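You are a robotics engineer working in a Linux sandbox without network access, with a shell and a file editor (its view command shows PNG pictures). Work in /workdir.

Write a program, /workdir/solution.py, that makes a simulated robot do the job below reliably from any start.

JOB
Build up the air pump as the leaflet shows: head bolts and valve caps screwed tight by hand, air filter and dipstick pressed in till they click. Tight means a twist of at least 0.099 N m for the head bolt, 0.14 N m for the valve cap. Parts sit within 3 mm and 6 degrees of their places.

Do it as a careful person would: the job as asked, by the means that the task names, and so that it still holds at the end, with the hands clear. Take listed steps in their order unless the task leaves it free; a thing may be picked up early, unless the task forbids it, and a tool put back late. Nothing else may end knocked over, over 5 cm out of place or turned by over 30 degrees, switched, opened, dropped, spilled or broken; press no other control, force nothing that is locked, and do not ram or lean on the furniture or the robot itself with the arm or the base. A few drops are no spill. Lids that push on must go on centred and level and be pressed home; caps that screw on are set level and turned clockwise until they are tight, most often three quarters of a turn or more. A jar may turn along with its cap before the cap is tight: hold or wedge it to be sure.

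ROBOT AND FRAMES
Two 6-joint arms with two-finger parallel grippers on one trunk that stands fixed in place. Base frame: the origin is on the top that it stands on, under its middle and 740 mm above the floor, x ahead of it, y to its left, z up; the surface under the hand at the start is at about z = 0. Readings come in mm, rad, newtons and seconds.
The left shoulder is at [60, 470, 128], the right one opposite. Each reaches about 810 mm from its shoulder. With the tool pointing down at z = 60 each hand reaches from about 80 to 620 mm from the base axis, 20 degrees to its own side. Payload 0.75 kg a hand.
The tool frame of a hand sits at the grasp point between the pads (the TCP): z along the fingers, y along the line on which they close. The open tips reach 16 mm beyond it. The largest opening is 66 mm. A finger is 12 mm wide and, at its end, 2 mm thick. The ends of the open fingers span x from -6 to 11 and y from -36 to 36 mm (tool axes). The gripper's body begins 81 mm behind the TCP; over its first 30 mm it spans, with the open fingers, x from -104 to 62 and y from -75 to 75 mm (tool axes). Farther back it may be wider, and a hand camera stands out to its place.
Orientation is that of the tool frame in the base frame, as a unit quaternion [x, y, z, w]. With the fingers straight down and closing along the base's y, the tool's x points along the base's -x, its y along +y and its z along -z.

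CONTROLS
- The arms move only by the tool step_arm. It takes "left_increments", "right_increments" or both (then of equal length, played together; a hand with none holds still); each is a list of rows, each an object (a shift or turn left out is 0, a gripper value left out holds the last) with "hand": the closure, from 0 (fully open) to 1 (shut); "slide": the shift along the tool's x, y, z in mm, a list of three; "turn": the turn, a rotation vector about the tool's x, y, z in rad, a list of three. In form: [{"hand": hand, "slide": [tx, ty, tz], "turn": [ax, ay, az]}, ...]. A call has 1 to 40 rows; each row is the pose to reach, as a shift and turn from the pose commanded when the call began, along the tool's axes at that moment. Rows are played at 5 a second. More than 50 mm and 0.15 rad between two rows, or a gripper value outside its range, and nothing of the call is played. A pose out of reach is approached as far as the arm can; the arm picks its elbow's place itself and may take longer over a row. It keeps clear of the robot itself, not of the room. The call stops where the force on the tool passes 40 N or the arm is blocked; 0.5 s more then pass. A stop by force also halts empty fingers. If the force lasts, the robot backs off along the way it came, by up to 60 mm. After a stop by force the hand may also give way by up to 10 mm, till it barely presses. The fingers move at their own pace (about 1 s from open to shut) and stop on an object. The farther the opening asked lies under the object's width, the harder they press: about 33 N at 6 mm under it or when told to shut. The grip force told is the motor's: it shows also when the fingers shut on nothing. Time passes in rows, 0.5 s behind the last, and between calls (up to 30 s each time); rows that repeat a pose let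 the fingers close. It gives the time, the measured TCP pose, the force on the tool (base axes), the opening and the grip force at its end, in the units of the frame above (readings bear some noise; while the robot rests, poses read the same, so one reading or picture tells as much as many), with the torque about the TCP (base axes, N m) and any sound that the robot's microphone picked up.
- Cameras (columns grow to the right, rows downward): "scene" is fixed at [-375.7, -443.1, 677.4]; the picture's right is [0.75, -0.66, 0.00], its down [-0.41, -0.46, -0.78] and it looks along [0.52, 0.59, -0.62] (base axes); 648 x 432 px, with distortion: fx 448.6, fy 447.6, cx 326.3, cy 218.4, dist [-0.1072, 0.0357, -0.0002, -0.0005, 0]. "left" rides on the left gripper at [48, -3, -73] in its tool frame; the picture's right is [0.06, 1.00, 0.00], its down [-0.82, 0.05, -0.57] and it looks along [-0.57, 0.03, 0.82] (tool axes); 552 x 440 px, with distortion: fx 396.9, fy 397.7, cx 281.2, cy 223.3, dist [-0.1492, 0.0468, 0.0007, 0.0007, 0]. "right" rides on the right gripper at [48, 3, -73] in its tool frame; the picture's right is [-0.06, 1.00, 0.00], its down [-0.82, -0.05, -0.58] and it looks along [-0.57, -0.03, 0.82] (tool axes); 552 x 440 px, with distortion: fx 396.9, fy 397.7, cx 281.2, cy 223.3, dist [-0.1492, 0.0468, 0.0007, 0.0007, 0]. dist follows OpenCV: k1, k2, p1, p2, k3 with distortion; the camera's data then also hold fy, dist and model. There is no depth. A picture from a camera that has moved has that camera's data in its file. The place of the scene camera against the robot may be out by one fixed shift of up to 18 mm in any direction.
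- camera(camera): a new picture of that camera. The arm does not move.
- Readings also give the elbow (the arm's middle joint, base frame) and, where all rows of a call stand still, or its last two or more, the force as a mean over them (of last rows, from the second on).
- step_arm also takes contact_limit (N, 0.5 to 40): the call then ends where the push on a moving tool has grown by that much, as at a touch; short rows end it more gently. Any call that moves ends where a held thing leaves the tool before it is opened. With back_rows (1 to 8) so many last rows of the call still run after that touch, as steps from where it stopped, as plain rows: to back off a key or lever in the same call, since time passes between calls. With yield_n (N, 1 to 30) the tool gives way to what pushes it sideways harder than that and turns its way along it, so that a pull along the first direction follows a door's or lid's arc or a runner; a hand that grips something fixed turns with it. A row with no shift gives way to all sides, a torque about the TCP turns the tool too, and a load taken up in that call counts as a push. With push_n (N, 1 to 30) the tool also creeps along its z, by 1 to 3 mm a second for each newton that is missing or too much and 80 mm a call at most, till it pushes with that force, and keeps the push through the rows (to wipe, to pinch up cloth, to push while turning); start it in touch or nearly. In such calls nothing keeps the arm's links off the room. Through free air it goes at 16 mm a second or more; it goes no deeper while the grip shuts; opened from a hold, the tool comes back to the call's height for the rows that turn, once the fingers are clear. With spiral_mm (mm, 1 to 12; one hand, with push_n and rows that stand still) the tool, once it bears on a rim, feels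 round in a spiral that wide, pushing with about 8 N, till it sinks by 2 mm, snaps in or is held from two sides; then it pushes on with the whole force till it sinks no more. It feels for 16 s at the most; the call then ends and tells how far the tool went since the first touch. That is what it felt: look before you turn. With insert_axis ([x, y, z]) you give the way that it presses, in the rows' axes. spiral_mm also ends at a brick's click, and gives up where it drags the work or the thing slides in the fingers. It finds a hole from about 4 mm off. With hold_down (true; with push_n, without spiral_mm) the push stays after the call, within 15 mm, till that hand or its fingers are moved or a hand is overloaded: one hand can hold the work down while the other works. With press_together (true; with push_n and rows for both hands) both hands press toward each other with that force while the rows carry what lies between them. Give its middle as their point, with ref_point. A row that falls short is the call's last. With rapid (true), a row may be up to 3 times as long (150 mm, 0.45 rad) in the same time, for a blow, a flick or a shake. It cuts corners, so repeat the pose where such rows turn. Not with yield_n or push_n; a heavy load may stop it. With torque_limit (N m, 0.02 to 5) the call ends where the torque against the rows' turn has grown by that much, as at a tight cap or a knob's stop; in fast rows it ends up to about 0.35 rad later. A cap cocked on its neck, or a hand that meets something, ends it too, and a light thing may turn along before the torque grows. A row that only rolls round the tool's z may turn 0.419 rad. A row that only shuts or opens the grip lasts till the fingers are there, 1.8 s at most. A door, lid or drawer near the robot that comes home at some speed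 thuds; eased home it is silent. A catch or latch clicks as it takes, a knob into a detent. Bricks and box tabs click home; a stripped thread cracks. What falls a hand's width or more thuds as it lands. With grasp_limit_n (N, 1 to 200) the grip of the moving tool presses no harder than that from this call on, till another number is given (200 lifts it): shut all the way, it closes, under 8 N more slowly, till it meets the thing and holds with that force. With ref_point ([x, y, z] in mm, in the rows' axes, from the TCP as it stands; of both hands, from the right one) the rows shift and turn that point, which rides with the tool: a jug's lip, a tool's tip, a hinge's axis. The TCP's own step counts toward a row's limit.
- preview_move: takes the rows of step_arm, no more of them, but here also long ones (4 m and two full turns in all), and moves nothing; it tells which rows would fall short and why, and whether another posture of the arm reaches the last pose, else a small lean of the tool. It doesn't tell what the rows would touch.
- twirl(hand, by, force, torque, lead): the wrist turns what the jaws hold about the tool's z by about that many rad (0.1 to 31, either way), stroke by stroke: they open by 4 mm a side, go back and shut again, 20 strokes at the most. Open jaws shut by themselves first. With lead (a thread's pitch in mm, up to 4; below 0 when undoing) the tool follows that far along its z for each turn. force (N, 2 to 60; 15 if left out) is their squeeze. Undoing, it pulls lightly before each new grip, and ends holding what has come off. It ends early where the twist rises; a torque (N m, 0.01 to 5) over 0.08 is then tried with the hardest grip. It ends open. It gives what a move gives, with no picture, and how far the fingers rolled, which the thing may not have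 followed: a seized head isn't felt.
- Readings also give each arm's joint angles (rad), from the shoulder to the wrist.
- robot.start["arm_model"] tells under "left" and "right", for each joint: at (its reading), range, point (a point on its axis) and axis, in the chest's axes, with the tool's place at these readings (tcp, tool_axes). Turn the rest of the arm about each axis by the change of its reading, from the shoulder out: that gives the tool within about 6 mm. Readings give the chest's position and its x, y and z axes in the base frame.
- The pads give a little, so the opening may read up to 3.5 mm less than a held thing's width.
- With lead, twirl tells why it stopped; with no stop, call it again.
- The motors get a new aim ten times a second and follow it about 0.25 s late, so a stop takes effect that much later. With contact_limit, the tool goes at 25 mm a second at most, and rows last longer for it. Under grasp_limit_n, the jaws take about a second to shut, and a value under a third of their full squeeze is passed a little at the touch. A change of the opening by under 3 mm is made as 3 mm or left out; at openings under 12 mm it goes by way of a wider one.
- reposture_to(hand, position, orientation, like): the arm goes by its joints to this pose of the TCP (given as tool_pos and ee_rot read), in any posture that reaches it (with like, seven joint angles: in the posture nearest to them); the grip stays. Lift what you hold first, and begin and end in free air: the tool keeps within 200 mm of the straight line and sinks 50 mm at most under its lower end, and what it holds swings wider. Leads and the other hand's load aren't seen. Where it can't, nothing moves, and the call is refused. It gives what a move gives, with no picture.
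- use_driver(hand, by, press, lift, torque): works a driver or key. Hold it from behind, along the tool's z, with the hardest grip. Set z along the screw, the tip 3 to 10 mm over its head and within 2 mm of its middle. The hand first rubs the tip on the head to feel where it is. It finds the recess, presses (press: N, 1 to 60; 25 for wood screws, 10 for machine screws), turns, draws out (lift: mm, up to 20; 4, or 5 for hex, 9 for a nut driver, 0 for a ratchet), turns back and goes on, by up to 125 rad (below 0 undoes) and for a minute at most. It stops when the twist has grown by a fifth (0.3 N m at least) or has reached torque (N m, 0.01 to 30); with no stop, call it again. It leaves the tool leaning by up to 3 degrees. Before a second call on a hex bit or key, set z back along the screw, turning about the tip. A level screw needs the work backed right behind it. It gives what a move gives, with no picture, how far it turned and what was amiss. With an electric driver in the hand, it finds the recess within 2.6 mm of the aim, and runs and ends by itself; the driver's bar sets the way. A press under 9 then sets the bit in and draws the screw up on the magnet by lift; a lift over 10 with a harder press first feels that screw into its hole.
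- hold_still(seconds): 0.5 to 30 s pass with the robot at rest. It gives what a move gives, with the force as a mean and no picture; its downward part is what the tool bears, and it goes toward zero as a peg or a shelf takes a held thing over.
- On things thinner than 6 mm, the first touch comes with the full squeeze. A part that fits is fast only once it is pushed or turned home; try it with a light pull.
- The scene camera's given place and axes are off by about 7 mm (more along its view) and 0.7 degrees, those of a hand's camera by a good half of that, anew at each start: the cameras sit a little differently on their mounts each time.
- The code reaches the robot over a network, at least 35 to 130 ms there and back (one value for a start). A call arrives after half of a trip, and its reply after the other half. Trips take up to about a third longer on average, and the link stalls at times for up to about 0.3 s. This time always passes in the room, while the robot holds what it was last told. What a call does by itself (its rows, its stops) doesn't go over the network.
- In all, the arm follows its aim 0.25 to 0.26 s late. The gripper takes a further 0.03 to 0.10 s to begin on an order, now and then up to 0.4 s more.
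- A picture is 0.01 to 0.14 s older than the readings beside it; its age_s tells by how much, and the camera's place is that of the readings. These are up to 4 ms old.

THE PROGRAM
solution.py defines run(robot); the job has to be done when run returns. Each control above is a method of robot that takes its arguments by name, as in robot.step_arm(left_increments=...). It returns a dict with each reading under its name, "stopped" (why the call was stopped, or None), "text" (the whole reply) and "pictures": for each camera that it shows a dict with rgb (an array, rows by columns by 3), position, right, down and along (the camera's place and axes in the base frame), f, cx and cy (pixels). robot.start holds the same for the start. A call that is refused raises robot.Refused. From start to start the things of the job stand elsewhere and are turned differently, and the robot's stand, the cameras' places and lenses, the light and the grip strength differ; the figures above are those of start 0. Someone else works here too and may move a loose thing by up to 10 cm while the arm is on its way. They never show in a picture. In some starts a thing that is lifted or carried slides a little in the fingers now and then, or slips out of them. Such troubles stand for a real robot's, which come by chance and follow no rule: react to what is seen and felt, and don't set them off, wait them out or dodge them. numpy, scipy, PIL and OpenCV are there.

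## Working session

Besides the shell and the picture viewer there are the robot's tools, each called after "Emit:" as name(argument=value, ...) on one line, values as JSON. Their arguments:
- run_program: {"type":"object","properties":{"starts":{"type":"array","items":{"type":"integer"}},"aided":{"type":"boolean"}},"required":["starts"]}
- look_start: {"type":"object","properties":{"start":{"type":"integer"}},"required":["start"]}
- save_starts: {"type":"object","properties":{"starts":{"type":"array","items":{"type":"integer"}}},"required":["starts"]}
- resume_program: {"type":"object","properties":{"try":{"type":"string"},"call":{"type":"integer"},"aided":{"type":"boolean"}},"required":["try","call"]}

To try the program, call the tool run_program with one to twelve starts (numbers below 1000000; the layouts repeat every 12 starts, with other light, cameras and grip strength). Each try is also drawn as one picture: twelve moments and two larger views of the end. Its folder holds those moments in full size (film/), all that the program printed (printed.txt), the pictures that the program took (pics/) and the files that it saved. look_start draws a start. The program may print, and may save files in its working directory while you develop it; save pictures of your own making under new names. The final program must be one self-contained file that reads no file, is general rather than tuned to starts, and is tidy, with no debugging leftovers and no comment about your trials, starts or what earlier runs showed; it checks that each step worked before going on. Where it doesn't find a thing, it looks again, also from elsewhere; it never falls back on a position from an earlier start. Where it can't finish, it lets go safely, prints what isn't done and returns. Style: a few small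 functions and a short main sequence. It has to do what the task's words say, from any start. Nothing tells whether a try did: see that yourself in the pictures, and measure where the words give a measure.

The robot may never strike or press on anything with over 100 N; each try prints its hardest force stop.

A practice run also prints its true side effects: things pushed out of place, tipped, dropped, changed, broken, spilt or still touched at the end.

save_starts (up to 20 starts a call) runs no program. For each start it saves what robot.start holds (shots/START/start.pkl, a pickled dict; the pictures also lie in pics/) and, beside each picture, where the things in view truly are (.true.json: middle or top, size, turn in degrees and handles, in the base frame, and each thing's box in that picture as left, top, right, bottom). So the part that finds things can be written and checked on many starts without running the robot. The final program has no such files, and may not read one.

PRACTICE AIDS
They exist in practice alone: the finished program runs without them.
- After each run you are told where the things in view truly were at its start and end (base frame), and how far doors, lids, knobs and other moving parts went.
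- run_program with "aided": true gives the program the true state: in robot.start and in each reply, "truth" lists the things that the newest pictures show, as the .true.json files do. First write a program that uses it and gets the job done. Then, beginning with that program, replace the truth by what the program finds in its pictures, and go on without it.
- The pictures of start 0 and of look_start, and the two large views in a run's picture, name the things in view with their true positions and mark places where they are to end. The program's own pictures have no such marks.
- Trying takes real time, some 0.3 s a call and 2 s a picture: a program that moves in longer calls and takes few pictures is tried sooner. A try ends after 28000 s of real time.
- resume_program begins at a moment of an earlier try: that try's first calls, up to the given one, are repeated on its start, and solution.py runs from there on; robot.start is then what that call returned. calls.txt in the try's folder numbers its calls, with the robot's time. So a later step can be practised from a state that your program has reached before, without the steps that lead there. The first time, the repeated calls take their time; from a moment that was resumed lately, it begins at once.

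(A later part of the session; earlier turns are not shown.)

View /workdir/runs/028_start0/film.png

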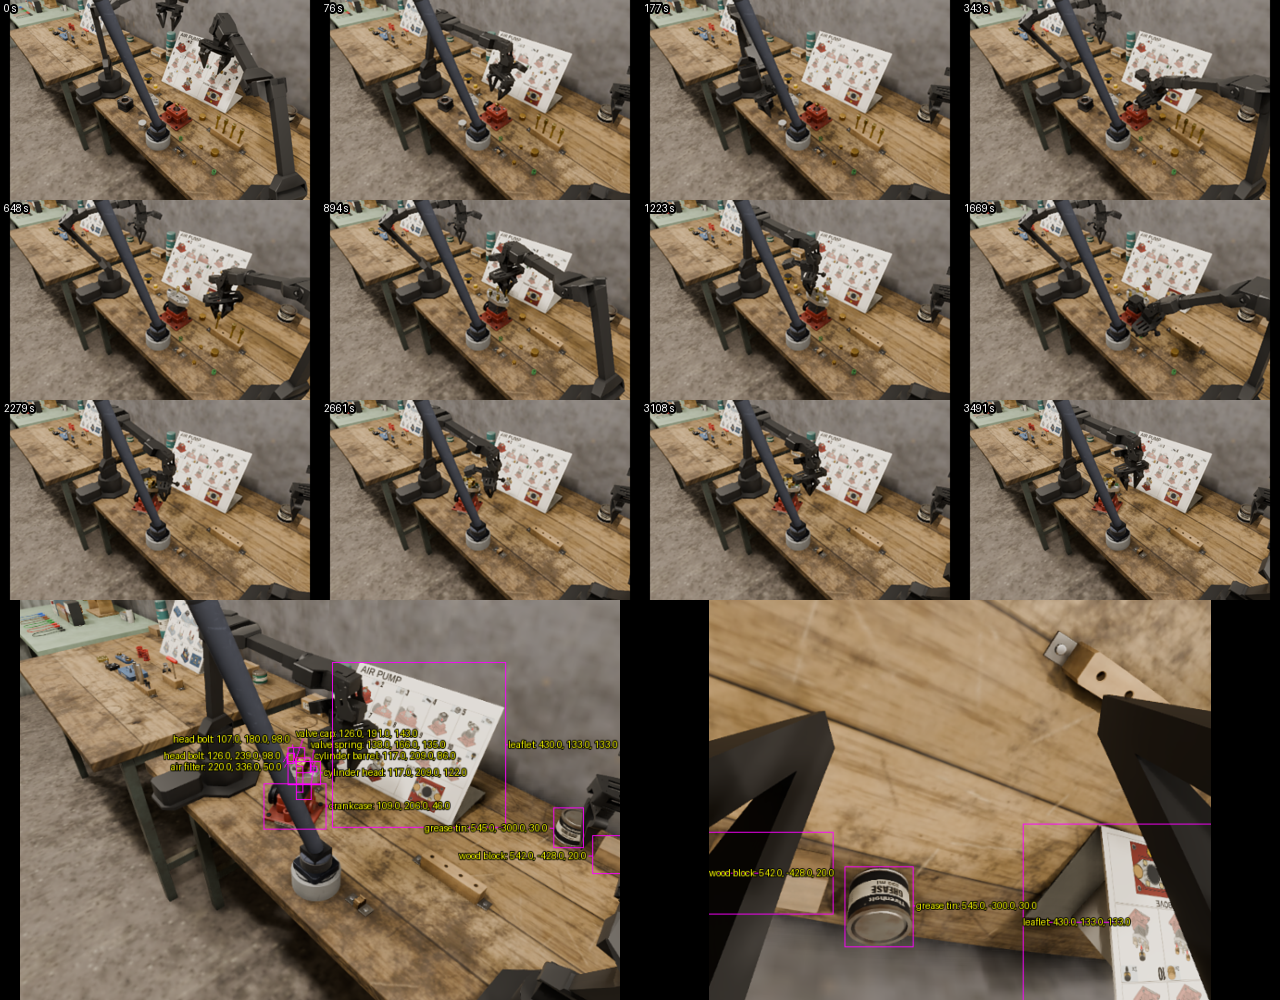

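```bash
cd /workdir; awk -F'[][]' '$2>=1650 && $2<=1760' runs/028_start0/log.txt | grep -v "track on\|track loose" | cut -c1-190 | head -130
```

```text
[1650] SITS valve cap True [-0.18  0.49  0.49] 0.3
[1650] TRUTH valve cap [([156.0, 3.0, 145.0], 23.0, 0, [133.0, 156.0]), ([153.0, 99.0, 144.0], -51.0, 0, [133.0, 155.0])]
[1650] === step 19 screw_cap ((0, 48),) clock 1960 real 3367 cpu 202
[1652] r 20 tcp [  62.82 -450.97  258.03] z [-0.22  1.37] yaw 30 lag [-0.40 -0.19  3.83] F [-1.00  0.00 -3.00] M -0.01 w 65.9 0.1
[1654] l 22 tcp [  5.94  65.70 192.94] z [0.32 0.35] yaw 73 lag [-2.25 -0.11  1.41] F [ 0.00  4.00 -2.00] M -0.04 w 40.1 0.0
[1655] l 4 tcp [  1.00  48.42 188.08] z [0.34 0.40] yaw 79 lag [-2.06 -0.14  2.29] F [-1.00  4.00 -1.00] M 0.00 w 40.1 0.0
[1657] l 3 tcp [  0.62  48.53 178.68] z [0.32 0.17] yaw 79 lag [-0.75  0.27 -0.47] F [ 1.00 -1.00  1.00] M 0.01 w 40.1 0.1
[1658] l 3 tcp [ -0.43  48.42 171.59] z [0.32 0.18] yaw 79 lag [-0.43  0.37  0.09] F [ 1.00 -1.00  2.00] M -0.02 w 40.1 0.0
[1659] l 3 tcp [ -0.50  48.59 167.90] z [0.33 0.18] yaw 79 lag [-0.47  0.17 -0.21] F [ 1.00 -1.00  2.00] M 0.02 w 40.1 0.1
[1660] l 3 tcp [ -1.76  47.68 162.86] z [ 0.14 -0.12] yaw 79 lag [0.74 1.07 0.89] F [ 1.00 -2.00  2.00] M 0.00 w 40.1 0.1
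[1661] l 1 tcp [ -1.85  47.88 162.56] z [ 0.14 -0.12] yaw 79 lag [1.20 1.19 0.47] F [ 1.00 -2.00  0.00] M 0.00 w 40.1 0.0
[1662] l 2 tcp [ -0.23  48.33 162.25] z [ 0.22 -0.22] yaw 79 lag [-0.40  0.69  0.77] F [ 0.00 -1.00  3.00] M 0.01 w 28.7 9.8
[1663] l 3 tcp [ -0.11  47.72 160.86] z [ 0.28 -0.46] yaw 79 lag [-0.50  1.29 -1.83] F [-1.00 -2.00  8.00] M 0.01 w 28.7 9.7
[1664] l 14 tcp [  0.15  47.63 159.32] z [ 0.13 -0.42] yaw 130 lag [-0.60  1.39 -0.13] F [ 1.00 -2.00  4.00] M 0.03 w 28.7 9.8
[1665] l 1 tcp [  0.13  47.44 159.31] z [ 0.12 -0.16] yaw 130 lag [0.00 0.20 0.00] F [-1.00  5.00  0.00] M -0.05 w 28.7 9.9
[1666] l 2 tcp [  0.14  46.42 159.34] z [ 0.02 -0.37] yaw 130 lag [0.00 1.20 0.00] F [-0.00  2.00  1.00] M -0.01 w 39.5 0.0
[1667] l 14 tcp [ -0.96  46.23 159.59] z [-0.16 -0.51] yaw 80 lag [ 1.10  1.40 -0.20] F [ 0.00 -1.00  2.00] M 0.03 w 39.5 0.1
[1669] l 2 tcp [ -0.35  48.54 159.44] z [ 0.26 -0.78] yaw 80 lag [-1.42  0.20  0.20] F [ 1.00  1.00 -0.00] M -0.02 w 28.5 10.0
[1670] l 3 tcp [ -0.24  48.62 158.94] z [ 0.27 -0.78] yaw 80 lag [-1.52  0.10 -3.30] F [ 0.00 -1.00  9.00] M 0.01 w 28.7 10.3
[1671] l 14 tcp [ -0.01  47.08 155.60] z [-0.02 -0.41] yaw 131 lag [-1.22  0.30  0.00] F [ 1.00 -1.00  4.00] M 0.07 w 27.9 10.0
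[1672] l 1 tcp [ -0.02  47.08 155.59] z [ 0.03 -0.31] yaw 131 lag [0.00 0.00 0.00] F [-2.00  4.00  0.00] M -0.03 w 27.9 9.8
[1673] l 2 tcp [  0.17  46.88 155.38] z [ 0.02 -0.05] yaw 131 lag [-0.20  0.20  0.20] F [-2.00  4.00 -1.00] M 0.00 w 39.0 0.0
[1674] l 14 tcp [ -4.85  44.40 155.14] z [-0.12 -0.44] yaw 75 lag [4.80 2.80 0.50] F [ 0.00 -4.00 -1.00] M -0.55 w 39.1 0.0
[1676] l 2 tcp [  1.14  43.89 155.04] z [ 0.40 -0.73] yaw 77 lag [-5.78  0.87  0.04] F [ 2.00 -6.00  1.00] M -0.52 w 25.8 9.5
[1677] l 3 tcp [  1.24  43.89 155.04] z [ 0.40 -0.72] yaw 77 lag [-5.88  0.87 -3.96] F [ 1.00 -2.00  9.00] M -0.47 w 25.8 10.3
[1678] TEXT step_arm {'torque_limit': 0.08} stopped in row 3 (left hand): the torque grew by the amount asked; the commanded pose is now the measured one
[1678] l 14 tcp [  0.96  44.38 154.95] z [ 0.33 -0.91] yaw 73 lag [0.00 0.00 0.00] F [ 1.00 -1.00 -0.00] M -0.06 w 26.0 11.3
[1679] l 2 tcp [ -2.37  45.64 155.16] z [-0.02 -0.43] yaw 73 lag [ 3.30 -1.20 -0.20] F [-2.00  4.00 -0.00] M -0.01 w 33.8 0.1
[1680] l 3 tcp [ -2.45  45.74 155.06] z [ 0.03 -0.68] yaw 73 lag [ 4.15  1.09 -0.11] F [-0.00 -4.00  3.00] M -0.04 w 33.8 0.1
[1681] l 2 tcp [  1.68  46.64 155.15] z [ 0.18 -0.89] yaw 73 lag [ 0.05  0.09 -0.21] F [ 1.00 -5.00  2.00] M -0.01 w 26.6 33.0
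[1682] l 1 tcp [  1.68  46.64 155.15] z [ 0.18 -0.89] yaw 73 lag [ 0.01  0.04 -0.21] F [ 1.00 -6.00 -0.00] M 0.07 w 26.6 33.2
[1683] l 1 tcp [  1.59  46.64 155.15] z [ 0.18 -0.92] yaw 72 lag [ 0.08  0.00 -0.21] F [ 2.00 -5.00  1.00] M 0.03 w 26.6 33.0
[1684] l 1 tcp [  1.39  46.75 155.14] z [ 0.19 -0.95] yaw 70 lag [ 0.25 -0.14 -0.21] F [ 0.00 -6.00  4.00] M 0.01 w 26.6 33.5
[1685] l 1 tcp [  1.40  46.73 155.16] z [ 0.10 -1.03] yaw 70 lag [ 0.22 -0.18 -0.21] F [ 1.00 -6.00  1.00] M 0.04 w 26.6 32.4
[1686] l 1 tcp [  1.20  46.84 155.16] z [ 0.10 -1.06] yaw 69 lag [ 0.39 -0.31 -0.21] F [ 2.00 -4.00  1.00] M 0.05 w 26.6 33.2
[1687] l 1 tcp [  1.20  46.82 155.19] z [-0.05 -1.05] yaw 68 lag [ 0.37 -0.35 -0.21] F [ 1.00 -4.00  3.00] M 0.07 w 26.6 33.0
[1688] l 1 tcp [  0.80  46.54 155.18] z [ 0.01 -1.17] yaw 67 lag [ 0.74 -0.08 -0.21] F [-0.00 -3.00  1.00] M 0.03 w 26.6 33.2
[1689] l 1 tcp [  0.80  46.63 155.19] z [-0.05 -1.09] yaw 66 lag [ 0.71 -0.21 -0.21] F [ 1.00 -4.00  2.00] M 0.01 w 26.6 33.0
[1690] l 1 tcp [  0.61  46.76 155.15] z [ 0.18 -1.25] yaw 65 lag [ 0.87 -0.33 -0.21] F [ 2.00 -6.00  3.00] M 0.03 w 26.6 32.6
[1691] l 1 tcp [  0.51  46.75 155.18] z [ 0.02 -1.23] yaw 64 lag [ 0.95 -0.36 -0.21] F [ 1.00 -4.00  1.00] M 0.05 w 26.6 33.0
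[1692] l 1 tcp [  0.41  46.85 155.08] z [ 0.02 -1.26] yaw 63 lag [ 1.02 -0.48 -0.11] F [ 1.00 -4.00  2.00] M 0.04 w 26.6 33.2
[1693] l 1 tcp [  0.32  46.84 155.09] z [-0.02 -1.43] yaw 62 lag [ 1.09 -0.50 -0.11] F [ 0.00 -6.00  4.00] M 0.08 w 26.6 33.4
[1694] l 1 tcp [  0.53  46.94 155.29] z [-0.02 -1.46] yaw 61 lag [ 0.86 -0.62 -0.31] F [ 1.00 -4.00  1.00] M 0.04 w 26.6 32.9
[1695] l 1 tcp [  0.42  47.04 155.29] z [-0.07 -1.40] yaw 59 lag [ 0.94 -0.74 -0.31] F [-1.00 -2.00  0.00] M 0.04 w 26.6 32.8
[1696] l 1 tcp [  0.24  47.06 155.28] z [ 0.09 -1.71] yaw 59 lag [ 1.11 -0.76 -0.31] F [ 1.00 -3.00  2.00] M 0.02 w 26.6 32.9
[1697] l 1 tcp [  0.14  47.14 155.30] z [-0.06 -1.69] yaw 57 lag [ 1.19 -0.88 -0.31] F [-1.00 -1.00  1.00] M 0.03 w 26.6 33.6
[1698] l 1 tcp [  0.14  47.15 155.28] z [ 0.03 -1.65] yaw 57 lag [ 1.16 -0.89 -0.31] F [-0.00 -1.00 -0.00] M 0.03 w 26.6 33.3
[1699] l 1 tcp [ -0.26  47.05 155.31] z [-0.12 -1.64] yaw 55 lag [ 1.54 -0.81 -0.31] F [-1.00 -2.00 -1.00] M 0.03 w 26.6 33.1
[1700] l 1 tcp [ -0.26  47.14 155.21] z [-0.12 -1.65] yaw 55 lag [ 1.52 -0.92 -0.21] F [-0.00 -4.00  4.00] M 0.09 w 26.6 32.8
[1701] l 1 tcp [ -0.44  47.25 155.21] z [-0.07 -2.04] yaw 54 lag [ 1.70 -1.02 -0.21] F [ 0.00 -3.00  0.00] M 0.03 w 26.6 33.2
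[1702] l 1 tcp [ -0.44  47.24 155.22] z [-0.13 -1.95] yaw 53 lag [ 1.67 -1.03 -0.21] F [ 0.00 -2.00  0.00] M 0.04 w 26.6 33.2
[1703] l 1 tcp [ -0.54  47.34 155.22] z [-0.13 -1.98] yaw 52 lag [ 1.75 -1.13 -0.21] F [-2.00  1.00  0.00] M 0.00 w 26.6 33.5
[1704] l 1 tcp [ -0.65  47.46 155.20] z [-0.08 -1.85] yaw 50 lag [ 1.83 -1.24 -0.21] F [-0.00  0.00  1.00] M 0.03 w 26.6 33.2
[1705] l 1 tcp [ -0.74  47.56 155.20] z [-0.09 -1.87] yaw 49 lag [ 1.92 -1.34 -0.21] F [-0.00 -0.00  4.00] M 0.07 w 26.6 32.7
[1706] l 1 tcp [ -0.62  47.73 155.04] z [-0.25 -2.09] yaw 49 lag [ 1.80 -1.54 -0.01] F [-1.00  0.00 -0.00] M 0.02 w 26.6 33.0
[1707] l 1 tcp [ -0.73  47.84 155.02] z [-0.15 -2.05] yaw 48 lag [ 1.89 -1.64 -0.01] F [-1.00 -1.00  3.00] M 0.07 w 26.6 33.1
[1708] l 1 tcp [ -0.81  47.91 154.96] z [-0.37 -2.18] yaw 46 lag [ 1.98 -1.74  0.09] F [-0.00 -3.00  4.00] M 0.04 w 26.6 33.4
[1709] l 1 tcp [ -0.81  48.01 154.96] z [-0.37 -2.19] yaw 46 lag [ 1.97 -1.84  0.09] F [-2.00 -2.00  2.00] M 0.07 w 26.6 33.0
[1710] l 1 tcp [ -0.91  48.13 154.94] z [-0.27 -2.17] yaw 45 lag [ 2.06 -1.94  0.09] F [-1.00 -2.00  4.00] M 0.07 w 26.4 32.5
[1711] l 1 tcp [ -1.02  48.13 154.94] z [-0.32 -2.08] yaw 44 lag [ 2.16 -1.93  0.09] F [-1.00 -1.00  4.00] M 0.08 w 26.4 33.4
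[1712] l 1 tcp [ -1.21  48.33 154.84] z [-0.29 -2.22] yaw 42 lag [ 2.35 -2.13  0.19] F [-0.00 -0.00  4.00] M 0.05 w 26.4 33.5
[1713] l 1 tcp [ -1.30  48.40 154.88] z [-0.55 -2.22] yaw 42 lag [ 2.45 -2.22  0.19] F [-1.00 -1.00  4.00] M 0.08 w 26.4 33.3
[1714] l 1 tcp [ -1.30  48.40 154.88] z [-0.55 -2.22] yaw 41 lag [ 2.45 -2.21  0.19] F [-2.00  0.00  1.00] M 0.08 w 26.4 32.7
[1715] l 1 tcp [ -1.40  48.50 154.78] z [-0.56 -2.25] yaw 40 lag [ 2.55 -2.30  0.29] F [-2.00  0.00  4.00] M 0.05 w 26.4 33.5
[1716] l 1 tcp [ -1.50  48.60 154.78] z [-0.57 -2.26] yaw 39 lag [ 2.65 -2.39  0.29] F [-2.00  2.00  1.00] M 0.04 w 26.4 33.7
[1717] l 1 tcp [ -1.49  48.57 154.82] z [-0.78 -2.35] yaw 39 lag [0.00 0.00 0.00] F [ 2.00 -6.00  0.00] M -0.07 w 26.6 33.6
[1718] l 2 tcp [ -1.60  49.94 155.03] z [-1.04 -1.96] yaw 39 lag [ 0.10 -1.40 -0.20] F [ 1.00 -1.00 -1.00] M -0.04 w 39.5 0.1
[1719] l 2 tcp [ -1.59  50.12 155.04] z [-1.15 -2.01] yaw 81 lag [ 0.10 -1.60 -0.20] F [-0.00 -2.00 -0.00] M -0.01 w 39.5 0.0
[1721] l 2 tcp [  5.18  50.52 155.18] z [-0.85 -2.24] yaw 82 lag [-4.95 -0.16  0.00] F [ 2.00 -4.00  2.00] M 0.02 w 28.3 9.4
[1722] l 3 tcp [  5.28  50.01 154.20] z [-0.86 -2.40] yaw 82 lag [-5.05  0.34 -3.00] F [2.00 1.00 8.00] M 0.00 w 28.5 10.3
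[1723] TEXT step_arm {'torque_limit': 0.08} stopped in row 10 (left hand): the torque grew by the amount asked; the commanded pose is now the measured one
[1723] l 14 tcp [  8.70  55.28 150.14] z [-0.70 -1.12] yaw -100 lag [0.00 0.00 0.00] F [0.00 0.00 1.00] M 0.01 w 27.9 9.9
[1724] l 2 tcp [  6.17  55.13 150.15] z [-0.86 -0.91] yaw -99 lag [2.50 0.20 0.00] F [ 1.00  1.00 -1.00] M -0.01 w 33.8 0.1
[1725] l 3 tcp [  6.06  53.45 148.96] z [-0.77 -0.83] yaw -99 lag [ 2.23 -0.57  1.24] F [-1.00  4.00 -2.00] M 0.00 w 33.8 0.0
[1726] l 2 tcp [  8.27  53.40 149.24] z [-0.68 -0.77] yaw -98 lag [ 0.03 -0.57  0.94] F [-0.00  4.00 -0.00] M 0.02 w 28.1 33.2
[1727] l 1 tcp [  8.26  53.39 149.25] z [-0.75 -0.70] yaw -99 lag [ 0.12 -0.73  0.94] F [ 0.00  4.00 -1.00] M 0.04 w 28.1 33.5
[1728] l 1 tcp [  8.37  53.39 149.25] z [-0.75 -0.71] yaw -100 lag [ 0.11 -0.88  0.94] F [1.00 3.00 0.00] M 0.03 w 28.1 33.3
[1729] l 1 tcp [  8.37  53.29 149.25] z [-0.74 -0.72] yaw -101 lag [ 0.20 -0.93  0.94] F [-1.00  6.00  0.00] M 0.04 w 28.1 33.8
[1730] l 1 tcp [  8.37  53.29 149.25] z [-0.74 -0.74] yaw -102 lag [ 0.29 -1.09  0.94] F [1.00 6.00 1.00] M 0.03 w 28.1 32.5
[1731] l 1 tcp [  8.46  53.28 149.26] z [-0.80 -0.67] yaw -103 lag [ 0.27 -1.25  0.94] F [0.00 6.00 0.00] M 0.07 w 28.1 32.8
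[1732] l 1 tcp [  8.47  53.28 149.25] z [-0.79 -0.69] yaw -104 lag [ 0.36 -1.40  0.94] F [-0.00  6.00  0.00] M 0.03 w 28.1 33.6
[1733] l 1 tcp [  8.47  53.28 149.25] z [-0.79 -0.70] yaw -105 lag [ 0.45 -1.56  0.94] F [1.00 6.00 0.00] M 0.07 w 28.1 32.5
[1734] l 1 tcp [  8.57  53.28 149.25] z [-0.78 -0.72] yaw -106 lag [ 0.44 -1.72  0.94] F [1.00 5.00 0.00] M 0.03 w 28.1 33.2
[1735] l 1 tcp [  8.56  53.29 149.23] z [-0.68 -0.66] yaw -107 lag [ 0.52 -1.88  0.94] F [-1.00  9.00 -0.00] M 0.01 w 28.1 32.7
[1736] l 1 tcp [  8.67  53.18 149.25] z [-0.77 -0.76] yaw -108 lag [ 0.51 -1.93  0.94] F [-1.00  8.00 -0.00] M 0.02 w 28.1 32.5
[1737] l 1 tcp [  8.66  53.19 149.24] z [-0.74 -0.61] yaw -109 lag [ 0.60 -2.10  0.94] F [-1.00  9.00 -0.00] M 0.05 w 28.1 32.6
[1738] l 1 tcp [  8.67  53.19 149.24] z [-0.67 -0.72] yaw -110 lag [ 0.68 -2.26  0.94] F [-2.00  9.00  3.00] M 0.03 w 28.1 32.7
[1739] l 1 tcp [  8.76  53.18 149.24] z [-0.72 -0.65] yaw -111 lag [ 0.67 -2.42  0.94] F [0.00 9.00 1.00] M 0.02 w 28.1 32.9
[1740] l 1 tcp [  8.77  53.17 149.26] z [-0.81 -0.73] yaw -112 lag [ 0.76 -2.58  0.94] F [-0.00  9.00  2.00] M 0.03 w 28.1 33.1
[1741] l 1 tcp [  8.76  53.09 149.24] z [-0.71 -0.67] yaw -113 lag [ 0.84 -2.64  0.94] F [-1.00 10.00  1.00] M 0.04 w 28.1 33.0
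[1742] l 1 tcp [  8.77  52.87 149.06] z [-0.80 -0.76] yaw -114 lag [ 0.93 -2.60  1.14] F [-2.00  7.00  5.00] M 0.05 w 28.1 33.1
[1743] l 1 tcp [  8.76  52.88 149.05] z [-0.76 -0.61] yaw -114 lag [ 1.01 -2.77  1.14] F [-0.00  8.00  4.00] M 0.04 w 28.1 33.2
[1744] l 1 tcp [  8.77  52.87 149.07] z [-0.85 -0.70] yaw -116 lag [ 1.09 -2.93  1.14] F [1.00 6.00 6.00] M 0.01 w 28.1 33.2
[1745] l 1 tcp [  8.77  52.89 149.04] z [-0.69 -0.74] yaw -117 lag [ 1.17 -3.09  1.14] F [-0.00  7.00  6.00] M 0.05 w 28.1 32.7
[1746] l 1 tcp [  8.87  52.77 149.07] z [-0.83 -0.73] yaw -118 lag [ 1.15 -3.15  1.14] F [-0.00  8.00  6.00] M 0.05 w 28.1 33.1
[1747] l 1 tcp [  8.87  52.77 149.07] z [-0.83 -0.75] yaw -119 lag [ 1.23 -3.32  1.14] F [-2.00  9.00  4.00] M 0.02 w 28.1 32.9
[1748] l 1 tcp [  8.97  52.77 149.07] z [-0.82 -0.76] yaw -120 lag [ 1.21 -3.48  1.14] F [-2.00  8.00  5.00] M 0.03 w 28.1 32.9
[1749] l 1 tcp [  8.97  52.77 149.07] z [-0.82 -0.78] yaw -121 lag [ 1.29 -3.65  1.14] F [-1.00  9.00  4.00] M 0.05 w 28.1 33.2
[1750] l 1 tcp [  8.97  52.67 148.97] z [-0.81 -0.80] yaw -122 lag [ 1.37 -3.71  1.24] F [-1.00  7.00  4.00] M 0.01 w 28.1 33.3
[1751] l 1 tcp [  9.07  52.66 148.97] z [-0.80 -0.81] yaw -123 lag [ 1.34 -3.88  1.24] F [-1.00  9.00  6.00] M 0.05 w 28.1 33.0
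[1752] l 1 tcp [  9.09  52.64 149.01] z [-1.00 -0.94] yaw -124 lag [ 1.42 -4.05  1.24] F [-1.00 10.00  4.00] M 0.01 w 28.1 33.3
[1753] l 1 tcp [  9.09  52.54 149.01] z [-0.99 -0.96] yaw -125 lag [ 1.50 -4.12  1.24] F [-1.00 10.00  4.00] M 0.02 w 28.1 33.2
[1754] l 1 tcp [  9.18  52.53 149.01] z [-1.04 -0.87] yaw -126 lag [ 1.47 -4.28  1.24] F [-1.00  9.00  3.00] M 0.04 w 28.1 32.7
[1755] l 1 tcp [  9.18  52.53 149.01] z [-1.03 -0.89] yaw -127 lag [ 1.55 -4.45  1.24] F [-1.00 11.00  2.00] M 0.05 w 28.1 33.0
[1756] l 1 tcp [  9.19  52.53 149.01] z [-0.98 -1.00] yaw -128 lag [ 1.62 -4.62  1.24] F [-2.00 12.00  3.00] M 0.01 w 28.1 33.4
[1757] l 1 tcp [  9.29  52.41 149.03] z [-1.13 -0.97] yaw -129 lag [ 1.60 -4.69  1.24] F [-2.00 12.00  4.00] M 0.02 w 28.1 33.0
[1758] l 1 tcp [  9.29  52.41 149.03] z [-1.12 -0.98] yaw -130 lag [ 1.67 -4.87  1.24] F [-3.00 15.00  3.00] M -0.04 w 28.1 33.4
[1759] l 1 tcp [  9.28  52.31 149.04] z [-1.17 -0.89] yaw -131 lag [ 1.74 -4.94  1.24] F [-2.00 15.00  4.00] M 0.00 w 28.1 32.8
[1760] l 1 tcp [  9.49  52.31 149.14] z [-1.16 -0.91] yaw -132 lag [ 1.61 -5.11  1.14] F [-3.00 14.00  3.00] M -0.04 w 28.1 32.9
```

```bash
cd /workdir; cat dev/extra_small.py | head -120
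```

```text
def tell(name):
    log('TRUTH', [(o['centre'], o['yaw'], o.get('tilt'), o['foot_top_z']) for o in DEV.newtruth if NAMES.get(o['name'], o['name']) == name and norm(np.array(o['centre'][:2]) - DEV.bench.pump.pose[:2, 3]) < 65])
def drop_in(bench, name, seat, height, force, rest):
    arm, pump, head = bench.right, bench.pump, bench.all('head')[0]
    part = bench.find(name)
    mouth = take(arm, part, grips_at(height, 13), 15, spins(head.pose @ shift(*seat, 28)), 35 * UP, force, 6, [head])
    arm.back_off(25)
    check_hold(arm)
    bring(arm, mouth, 25)
    arm.feed(part, shift(z=3) @ mouth)
    track_pump(arm)
    log('short', arm.feed(part, shift(z=5.5 - height) @ mouth, step=2))
    check_hold(arm)
    let_go(arm, 4)
    part.put(pump, inv(pump.pose) @ shift(z=rest) @ mouth, spread(.5, 1))
    track_pump(arm); tell(name)
def cap_on(bench, seat):
    arm, pump, head = bench.right, bench.pump, bench.all('head')[0]
    part = bench.find('valve cap')
    mouth = take(arm, part, grips_at(16, 12), 30, spins(head.pose @ shift(*seat, 24)), 45 * UP, 200, 4)
    arm.back_off(25)
    check_hold(arm)
    bring(arm, mouth, 35)
    arm.feed(part, shift(z=13) @ mouth)
    track_pump(arm)
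    log('short', arm.feed(part, shift(z=-5) @ mouth, step=1.5, slow=30))
    check_hold(arm); tell('valve cap')
    let_go(arm, 4)
    track_pump(arm); tell('valve cap')
def small(bench):
    park(bench.left)
    for seat in SEATS: drop_in(bench, 'valve', seat, 10.5, 200, -23)
    for seat in SEATS: drop_in(bench, 'valve spring', seat, 11.5, 10, -9)
def screw(bench, part, top, depth, width, pitch, torque):
    arm = bench.left
    park(bench.right)
    ahead = arm.swing(part.pose)[0]
    over = lambda height: hand_pose(carry(part.pose, (0, 0, top + 16 - depth + height)), ahead + 155)
    arm.travel(over(25), width + 10)
    track_pump(arm)
    for stroke in range(6):
        arm.feed(arm.tool, over(0), step=4)
        arm.open(0, 12)
        arm.nudge(-4 * UP, pace=2)
        free = arm.roll(310, torque_limit=.08)
        if not free:
            arm.open(0)
            for _ in range(20):
                arm.roll(1.2); log('moment', arm.moment)
                if arm.moment[2] > torque:
                    break
        tight = arm.moment[2] > torque
        arm.play([arm.read])
        arm.open(width + 8)
        if not tight:
            arm.roll(np.degrees(arm.joints.read[5]) - 157)
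        part.loosen(spread((.2, .2, 1.5), (.5, .5, 0)))
        arm.look().track(part); tell(part.name)
        if tight:
            break
    arm.back_off(35)
def caps(bench):
    for seat in SEATS: cap_on(bench, seat)
def screw_caps(bench):
    for cap in bench.all('valve cap'): screw(bench, cap, 22, 9, 30, 1.5, .27)
```

```bash
cd /workdir; awk -F'[][]' '$2>=1179 && $2<=1290' runs/028_start3/log.txt | grep -v "track on [bhp]\|track loose" | cut -c1-170 | head -135
```

```text
[1179] SITS head bolt True [-0.12 -0.00 -0.42] 0.2
[1179] TRUTH head bolt [([179.0, 74.0, 98.0], 123.0, 0, [46.0, 150.0]), ([135.0, 74.0, 98.0], 71.0, 0, [46.0, 150.0]), ([180.0, 30.0, 106.0], -68.0, 0, [54.0, 158.0]), ([
[1179] === step 12 screw_bolt ((22, -22),) clock 1388 real 2477 cpu 150
[1183] l 22 tcp [ 14.92 -14.84 211.62] z [-0.18 -0.13] yaw 66 lag [ 0.55 -0.64 -1.35] F [-2.00  5.00 -3.00] M 0.02 w 23.1 0.1
[1184] l 9 tcp [ 22.20 -20.98 189.94] z [0.08 0.10] yaw 80 lag [ 0.26 -0.38 -2.47] F [ 0.00 -5.00  2.00] M -0.03 w 23.1 0.0
[1186] l 3 tcp [ 21.75 -21.03 178.86] z [0.07 0.08] yaw 80 lag [0.41 0.07 1.33] F [ 1.00 -4.00  1.00] M 0.00 w 23.1 0.1
[1187] l 3 tcp [ 22.30 -21.61 171.15] z [ 0.15 -0.01] yaw 80 lag [0.05 0.62 1.24] F [-1.00 -1.00  2.00] M 0.02 w 23.1 0.0
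[1188] l 3 tcp [ 22.13 -21.70 166.54] z [ 0.15 -0.01] yaw 80 lag [0.25 0.73 1.12] F [ 1.00 -1.00  2.00] M 0.00 w 23.1 0.0
[1189] l 3 tcp [ 23.65 -21.59 162.75] z [0.49 0.12] yaw 80 lag [-1.25  0.69  0.92] F [-0.00 -0.00  1.00] M -0.06 w 23.1 0.0
[1190] l 3 tcp [ 23.28 -20.98 158.25] z [0.35 0.30] yaw 80 lag [-1.52  0.09  1.84] F [ 1.00 -1.00  1.00] M 0.04 w 23.1 0.0
[1191] l 2 tcp [ 23.00 -20.87 155.74] z [0.35 0.30] yaw 80 lag [-1.22 -0.01  4.34] F [ 1.00 -3.00  4.00] M -0.02 w 12.6 9.9
[1192] l 14 tcp [ 22.05 -21.05 154.70] z [0.22 0.62] yaw 131 lag [-0.12  0.19  5.24] F [ 1.00 -1.00  0.00] M 0.01 w 12.6 9.7
[1193] l 1 tcp [ 22.16 -21.15 153.10] z [0.22 0.37] yaw 131 lag [-0.10  0.10  1.60] F [0.00 0.00 7.00] M -0.02 w 12.6 11.1
[1194] l 2 tcp [ 22.16 -21.15 153.20] z [0.17 0.52] yaw 131 lag [-0.10  0.10  1.50] F [-1.00  2.00 -0.00] M -0.01 w 23.5 0.0
[1195] l 14 tcp [ 22.47 -21.44 150.70] z [0.25 0.63] yaw 84 lag [-0.40  0.40  4.00] F [ 2.00 -3.00  0.00] M 0.02 w 23.5 0.0
[1197] l 2 tcp [ 22.77 -20.71 150.11] z [-0.17  0.81] yaw 84 lag [ 0.05 -0.57  0.29] F [ 0.00 -1.00 -0.00] M 0.00 w 13.7 9.5
[1198] l 14 tcp [ 22.05 -21.20 149.62] z [-0.01  0.87] yaw 135 lag [ 0.85 -0.07  0.69] F [-0.00 -1.00 -1.00] M 0.02 w 12.6 10.2
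[1199] l 1 tcp [ 22.05 -21.20 149.62] z [-0.01  0.87] yaw 135 lag [0.00 0.00 0.00] F [ 0.00  3.00 -0.00] M 0.01 w 12.6 9.8
[1200] l 2 tcp [ 22.05 -21.20 149.62] z [-0.01  0.87] yaw 135 lag [0.00 0.00 0.00] F [-1.00  4.00 -1.00] M 0.02 w 23.5 0.2
[1201] l 14 tcp [ 22.24 -22.30 151.11] z [0.08 0.68] yaw 84 lag [-0.20  1.10 -1.50] F [ 1.00 -3.00  2.00] M 0.00 w 23.5 0.1
[1203] l 2 tcp [ 22.57 -21.83 150.65] z [-0.16  0.66] yaw 84 lag [ 0.13 -0.39  0.47] F [ 1.00 -4.00  2.00] M -0.03 w 12.6 10.0
[1204] l 14 tcp [ 22.91 -21.63 150.20] z [0.08 0.90] yaw 134 lag [ 0.03 -0.49  0.87] F [ 1.00 -4.00 -1.00] M 0.00 w 12.6 10.0
[1205] l 1 tcp [ 22.81 -21.63 150.09] z [0.13 0.75] yaw 135 lag [0.10 0.00 0.10] F [ 2.00 -6.00  4.00] M -0.02 w 12.6 10.2
[1206] l 2 tcp [ 22.81 -21.63 150.19] z [0.13 0.75] yaw 135 lag [0.10 0.00 0.00] F [-1.00  3.00 -1.00] M 0.01 w 23.5 0.1
[1207] l 14 tcp [ 22.32 -20.72 148.10] z [0.05 1.13] yaw 84 lag [ 0.60 -0.90  2.10] F [ 2.00 -4.00  0.00] M 0.01 w 23.5 0.1
[1209] l 2 tcp [ 22.67 -20.51 148.01] z [-0.11  1.11] yaw 84 lag [-0.03  0.04  0.14] F [ 1.00 -4.00  1.00] M -0.01 w 13.0 10.3
[1210] l 14 tcp [ 22.01 -21.29 147.85] z [0.02 1.13] yaw 134 lag [0.77 0.84 0.34] F [ 1.00 -6.00  1.00] M -0.02 w 12.6 10.6
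[1211] l 1 tcp [ 22.01 -21.29 147.85] z [0.02 1.13] yaw 135 lag [0.00 0.00 0.00] F [ 0.00  2.00 -0.00] M -0.01 w 12.6 10.4
[1212] l 2 tcp [ 21.91 -21.29 147.85] z [0.02 1.13] yaw 135 lag [0.10 0.00 0.00] F [-0.00  3.00 -1.00] M 0.00 w 23.5 0.1
[1213] l 14 tcp [ 21.60 -21.89 147.34] z [-0.01  0.94] yaw 83 lag [0.40 0.60 0.50] F [ 1.00 -4.00  1.00] M -0.01 w 23.5 0.1
[1215] l 2 tcp [ 22.55 -21.62 147.24] z [-0.20  0.98] yaw 84 lag [-0.76 -0.12  0.21] F [ 1.00 -4.00  0.00] M 0.01 w 12.6 10.5
[1216] l 14 tcp [ 22.44 -21.74 146.89] z [-0.28  1.11] yaw 134 lag [-0.46  0.08  0.61] F [ 1.00 -2.00  0.00] M 0.01 w 12.6 10.5
[1217] l 1 tcp [ 22.44 -21.74 146.89] z [-0.28  1.11] yaw 135 lag [0.00 0.00 0.00] F [-1.00  2.00 -1.00] M -0.02 w 12.6 10.7
[1218] l 2 tcp [ 22.54 -21.84 149.29] z [-0.18  1.07] yaw 135 lag [-0.10  0.10 -2.40] F [-1.00  4.00 -1.00] M 0.01 w 23.5 0.2
[1219] l 14 tcp [ 22.73 -22.64 148.78] z [-0.07  0.78] yaw 84 lag [-0.30  0.90 -1.90] F [ 2.00 -4.00  1.00] M 0.00 w 23.5 0.0
[1221] l 2 tcp [ 22.30 -22.74 148.71] z [-0.34  0.85] yaw 84 lag [ 0.84  0.14 -0.03] F [ 1.00 -5.00  1.00] M 0.00 w 12.8 9.6
[1222] l 14 tcp [ 23.18 -22.43 147.80] z [-0.12  0.99] yaw 134 lag [ 0.04 -0.16  0.67] F [ 2.00 -4.00 -1.00] M 0.01 w 12.6 10.0
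[1223] l 1 tcp [ 23.18 -22.43 147.80] z [-0.12  0.99] yaw 134 lag [0.00 0.00 0.00] F [ 0.00 -2.00  3.00] M 0.01 w 12.6 9.9
[1224] l 2 tcp [ 23.18 -22.33 147.70] z [-0.12  0.99] yaw 134 lag [ 0.00 -0.10  0.10] F [1.00 0.00 0.00] M -0.02 w 23.5 0.1
[1225] l 14 tcp [ 22.49 -21.02 146.60] z [-0.24  1.24] yaw 84 lag [ 0.70 -1.40  1.20] F [ 2.00 -5.00  1.00] M 0.03 w 23.5 0.1
[1227] l 2 tcp [ 22.57 -21.24 146.44] z [-0.33  1.14] yaw 84 lag [0.16 0.26 0.12] F [ 0.00 -2.00 -0.00] M -0.02 w 13.0 10.0
[1228] l 14 tcp [ 22.12 -21.42 146.07] z [-0.09  1.38] yaw 135 lag [0.76 0.56 0.62] F [ 2.00 -2.00  0.00] M 0.03 w 12.6 10.0
[1229] l 1 tcp [ 22.12 -21.42 146.07] z [-0.09  1.38] yaw 135 lag [0.00 0.00 0.00] F [0.00 0.00 2.00] M -0.01 w 12.6 10.1
[1230] l 2 tcp [ 22.21 -22.02 146.17] z [-0.19  1.17] yaw 135 lag [-0.10  0.60 -0.10] F [-0.00 -1.00  1.00] M 0.01 w 23.5 0.1
[1231] l 14 tcp [ 22.10 -23.22 147.96] z [-0.19  1.02] yaw 84 lag [ 0.00  1.80 -1.90] F [ 1.00 -3.00  1.00] M 0.02 w 23.5 0.1
[1233] l 2 tcp [ 22.02 -23.00 147.17] z [-0.26  0.93] yaw 84 lag [0.28 0.00 0.89] F [0.00 0.00 0.00] M 0.01 w 12.8 9.6
[1234] TEXT step_arm {'torque_limit': 0.08} stopped in row 6 (left hand): the torque grew by the amount asked; the commanded pose is now the measured one
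[1234] l 14 tcp [ 18.13 -21.75 146.92] z [-0.49  1.43] yaw -4 lag [0.00 0.00 0.00] F [-0.00 -1.00  1.00] M -0.04 w 12.8 8.3
[1235] l 2 tcp [ 18.93 -21.76 147.12] z [-0.25  1.53] yaw -4 lag [-0.80  0.00 -0.20] F [ 0.00 -1.00  1.00] M 0.00 w 17.6 0.1
[1236] l 3 tcp [ 22.22 -22.19 146.12] z [-0.27  1.42] yaw -3 lag [-1.61  0.23  0.79] F [-2.00  4.00 -1.00] M 0.02 w 17.6 0.0
[1237] l 2 tcp [ 22.32 -22.09 146.12] z [-0.26  1.53] yaw -3 lag [-1.71  0.13  0.79] F [-2.00  6.00 -0.00] M 0.04 w 13.4 32.5
[1238] l 1 tcp [ 22.32 -22.09 146.12] z [-0.36  1.54] yaw -5 lag [-1.71  0.12  0.79] F [-3.00  7.00  0.00] M 0.04 w 13.4 32.8
[1239] l 1 tcp [ 22.33 -21.99 146.12] z [-0.35  1.55] yaw -6 lag [-1.72  0.01  0.79] F [-2.00  5.00  0.00] M 0.02 w 13.4 33.2
[1240] l 1 tcp [ 22.33 -21.99 146.12] z [-0.34  1.55] yaw -7 lag [-1.73  0.01  0.79] F [-2.00  6.00  1.00] M 0.00 w 13.4 33.5
[1241] l 1 tcp [ 22.32 -22.09 146.12] z [-0.33  1.55] yaw -7 lag [-1.73  0.10  0.79] F [-2.00  6.00 -0.00] M 0.03 w 13.4 32.5
[1242] l 1 tcp [ 22.33 -21.99 146.12] z [-0.32  1.56] yaw -8 lag [-1.74 -0.00  0.79] F [-2.00  7.00 -0.00] M 0.05 w 13.4 32.9
[1243] l 1 tcp [ 22.32 -21.99 146.11] z [-0.43  1.46] yaw -9 lag [-1.75 -0.01  0.79] F [-2.00  6.00  0.00] M 0.00 w 13.4 33.2
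[1244] l 1 tcp [ 22.32 -22.09 146.12] z [-0.41  1.58] yaw -10 lag [-1.75  0.08  0.79] F [-2.00  6.00  0.00] M 0.04 w 13.4 32.4
[1245] l 1 tcp [ 22.33 -21.99 146.12] z [-0.40  1.58] yaw -11 lag [-1.76 -0.02  0.79] F [-1.00  4.00  0.00] M 0.06 w 13.4 33.1
[1246] l 1 tcp [ 22.33 -22.09 146.12] z [-0.28  1.57] yaw -12 lag [-1.77  0.07  0.79] F [-2.00  6.00  0.00] M 0.08 w 13.4 32.6
[1247] l 1 tcp [ 22.33 -22.09 146.12] z [-0.26  1.57] yaw -13 lag [-1.77  0.06  0.79] F [-2.00  5.00 -0.00] M 0.04 w 13.4 33.3
[1248] l 1 tcp [ 22.33 -22.09 146.12] z [-0.37  1.59] yaw -14 lag [-1.78  0.06  0.79] F [-2.00  6.00  1.00] M 0.11 w 13.4 32.5
[1249] l 1 tcp [ 22.33 -22.09 146.12] z [-0.25  1.58] yaw -15 lag [-1.79  0.05  0.79] F [-2.00  6.00 -1.00] M 0.16 w 13.4 33.3
[1250] l 1 tcp [ 22.33 -22.09 146.12] z [-0.24  1.58] yaw -15 lag [-1.80  0.04  0.79] F [-2.00  6.00  0.00] M 0.14 w 13.4 33.0
[1251] l 1 tcp [ 22.33 -22.09 146.12] z [-0.23  1.58] yaw -16 lag [-1.80  0.04  0.79] F [-3.00  6.00  1.00] M 0.16 w 13.4 33.2
[1252] l 1 tcp [ 22.33 -22.09 146.12] z [-0.31  1.72] yaw -17 lag [-1.81  0.03  0.79] F [-2.00  6.00  1.00] M 0.19 w 13.4 33.2
[1253] l 1 tcp [ 22.43 -22.10 146.12] z [-0.21  1.59] yaw -18 lag [-1.92  0.02  0.79] F [-2.00  6.00  0.00] M 0.18 w 13.4 33.1
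[1254] l 1 tcp [ 22.53 -22.10 146.12] z [-0.17  1.71] yaw -19 lag [-2.03  0.01  0.79] F [-2.00  3.00  0.00] M 0.21 w 13.7 33.1
[1255] l 1 tcp [ 22.53 -22.10 146.12] z [-0.16  1.71] yaw -20 lag [-2.03  0.00  0.79] F [-2.00  5.00 -0.00] M 0.17 w 13.7 32.4
[1256] l 1 tcp [ 22.63 -22.20 146.12] z [-0.12  1.82] yaw -21 lag [-2.14  0.09  0.79] F [-2.00  4.00  1.00] M 0.19 w 13.7 33.0
[1257] l 1 tcp [ 22.73 -22.20 146.12] z [-0.13  1.71] yaw -23 lag [-2.25  0.08  0.79] F [-3.00  4.00 -0.00] M 0.21 w 13.7 33.0
[1258] l 1 tcp [ 22.73 -22.20 146.12] z [-0.12  1.71] yaw -23 lag [-2.26  0.07  0.79] F [-0.00  6.00  0.00] M 0.18 w 13.7 32.7
[1259] l 1 tcp [ 22.83 -22.40 146.12] z [0.03 1.80] yaw -24 lag [-2.37  0.26  0.79] F [-2.00  4.00  0.00] M 0.19 w 13.7 32.4
[1260] l 1 tcp [ 22.92 -22.40 146.12] z [0.02 1.69] yaw -25 lag [-2.48  0.24  0.79] F [-2.00  6.00  0.00] M 0.13 w 13.7 33.1
[1261] l 1 tcp [ 22.93 -22.40 146.12] z [0.06 1.80] yaw -26 lag [-2.50  0.22  0.79] F [-2.00  4.00 -0.00] M 0.12 w 13.7 33.1
[1262] l 1 tcp [ 23.02 -22.50 146.12] z [0.04 1.69] yaw -27 lag [-2.61  0.31  0.79] F [-2.00  6.00  0.00] M 0.13 w 13.7 33.5
[1263] l 1 tcp [ 23.12 -22.51 146.12] z [0.09 1.80] yaw -28 lag [-2.72  0.29  0.79] F [-1.00  4.00 -1.00] M 0.17 w 13.7 33.1
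[1264] l 1 tcp [ 23.12 -22.60 146.12] z [-0.03  1.73] yaw -30 lag [-2.74  0.37  0.79] F [-2.00  5.00 -0.00] M 0.14 w 13.7 32.6
[1265] l 1 tcp [ 23.22 -22.71 146.12] z [0.09 1.69] yaw -31 lag [-2.86  0.45  0.79] F [-1.00  2.00  7.00] M 0.07 w 13.7 33.1
[1266] l 1 tcp [ 23.32 -22.81 146.12] z [0.04 1.48] yaw -32 lag [-2.97  0.52  0.79] F [0.00 1.00 8.00] M 0.05 w 13.7 33.4
[1267] l 1 tcp [ 23.32 -22.81 146.22] z [0.19 1.55] yaw -33 lag [-2.99  0.50  0.69] F [-0.00  0.00  2.00] M 0.10 w 13.7 32.9
[1268] l 1 tcp [ 23.32 -22.81 146.12] z [0.09 1.59] yaw -34 lag [-3.01  0.48  0.79] F [-0.00  1.00  2.00] M 0.07 w 13.7 32.8
[1269] l 1 tcp [ 23.32 -22.91 146.22] z [0.21 1.55] yaw -35 lag [-3.03  0.55  0.69] F [-1.00  1.00  0.00] M 0.09 w 13.7 33.2
[1270] l 1 tcp [ 23.32 -22.91 146.23] z [0.37 1.62] yaw -36 lag [-3.06  0.53  0.69] F [0.00 1.00 0.00] M 0.09 w 13.7 33.4
[1271] l 1 tcp [ 23.32 -22.91 146.23] z [0.38 1.62] yaw -37 lag [-3.08  0.50  0.69] F [-1.00  2.00 -1.00] M 0.03 w 13.7 32.9
[1272] l 1 tcp [ 23.32 -22.91 146.22] z [0.36 1.50] yaw -38 lag [-3.10  0.48  0.69] F [-1.00  2.00  0.00] M 0.06 w 13.7 32.6
[1273] l 1 tcp [ 23.32 -23.01 146.12] z [0.36 1.50] yaw -38 lag [0.00 0.10 0.10] F [-3.00  5.00  3.00] M -0.05 w 13.7 33.0
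[1274] l 2 tcp [ 23.23 -22.41 146.33] z [0.22 1.80] yaw -38 lag [ 0.10 -0.50 -0.10] F [-0.00  3.00 -2.00] M 0.05 w 23.5 0.1
[1275] l 6 tcp [ 25.81 -23.44 144.82] z [0.45 1.27] yaw 84 lag [-2.50  0.50  1.40] F [ 0.00  1.00 -0.00] M 0.01 w 23.5 0.0
[1277] l 2 tcp [ 22.32 -23.58 144.79] z [0.27 1.30] yaw 84 lag [3.72 0.60 0.15] F [-1.00 -2.00  1.00] M 0.01 w 14.1 10.1
[1278] TEXT step_arm {'torque_limit': 0.08} stopped in row 5 (left hand): the torque grew by the amount asked; the commanded pose is now the measured one
[1278] l 14 tcp [ 14.67 -23.22 144.90] z [-0.21  1.94] yaw 1 lag [0.00 0.00 0.00] F [-0.00 -3.00  2.00] M -0.08 w 10.7 12.3
[1279] l 2 tcp [ 15.48 -22.42 144.90] z [0.02 2.16] yaw 2 lag [-0.80 -0.80  0.00] F [-1.00  2.00 -1.00] M -0.01 w 17.8 0.0
[1280] l 3 tcp [ 15.77 -23.23 144.80] z [-0.10  2.05] yaw 2 lag [1.40 0.07 0.11] F [-1.00  5.00  0.00] M -0.02 w 17.6 0.1
[1281] l 2 tcp [ 15.97 -23.23 144.70] z [-0.21  2.05] yaw 1 lag [1.20 0.07 0.21] F [-2.00  7.00  3.00] M 0.01 w 11.3 33.1
[1282] l 1 tcp [ 15.97 -23.23 144.70] z [-0.21  2.05] yaw 1 lag [1.17 0.17 0.21] F [-1.00  4.00  2.00] M 0.09 w 11.3 33.0
[1283] l 1 tcp [ 15.87 -23.13 144.70] z [-0.19  2.05] yaw 0 lag [1.24 0.18 0.21] F [-1.00  2.00  3.00] M 0.10 w 11.1 33.0
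[1284] l 1 tcp [ 15.77 -23.03 144.70] z [-0.18  2.05] yaw -1 lag [1.32 0.19 0.21] F [ 1.00 -7.00  2.00] M 0.08 w 11.1 32.5
[1285] l 1 tcp [ 15.77 -23.13 144.70] z [-0.05  1.94] yaw -2 lag [1.30 0.40 0.21] F [ 1.00 -6.00  4.00] M 0.11 w 10.9 33.2
[1286] l 1 tcp [ 15.87 -23.03 144.70] z [-0.15  1.95] yaw -3 lag [1.17 0.41 0.21] F [ 1.00 -5.00 -2.00] M 0.13 w 10.9 32.7
[1287] l 1 tcp [ 15.87 -22.93 144.70] z [-0.03  1.94] yaw -3 lag [1.15 0.42 0.21] F [ 1.00 -6.00 -0.00] M 0.13 w 10.9 33.1
[1288] l 1 tcp [ 15.87 -22.83 144.70] z [-0.13  1.95] yaw -4 lag [1.13 0.42 0.21] F [ 0.00 -5.00 -0.00] M 0.11 w 10.9 32.5
[1289] l 1 tcp [ 15.77 -22.83 144.70] z [-0.00  1.94] yaw -5 lag [1.21 0.53 0.21] F [ 0.00 -6.00  0.00] M 0.13 w 10.9 33.4
[1290] l 1 tcp [ 15.68 -22.43 144.90] z [0.05 2.06] yaw -7 lag [1.29 0.24 0.01] F [ 1.00 -4.00  1.00] M -0.03 w 10.5 33.2
```

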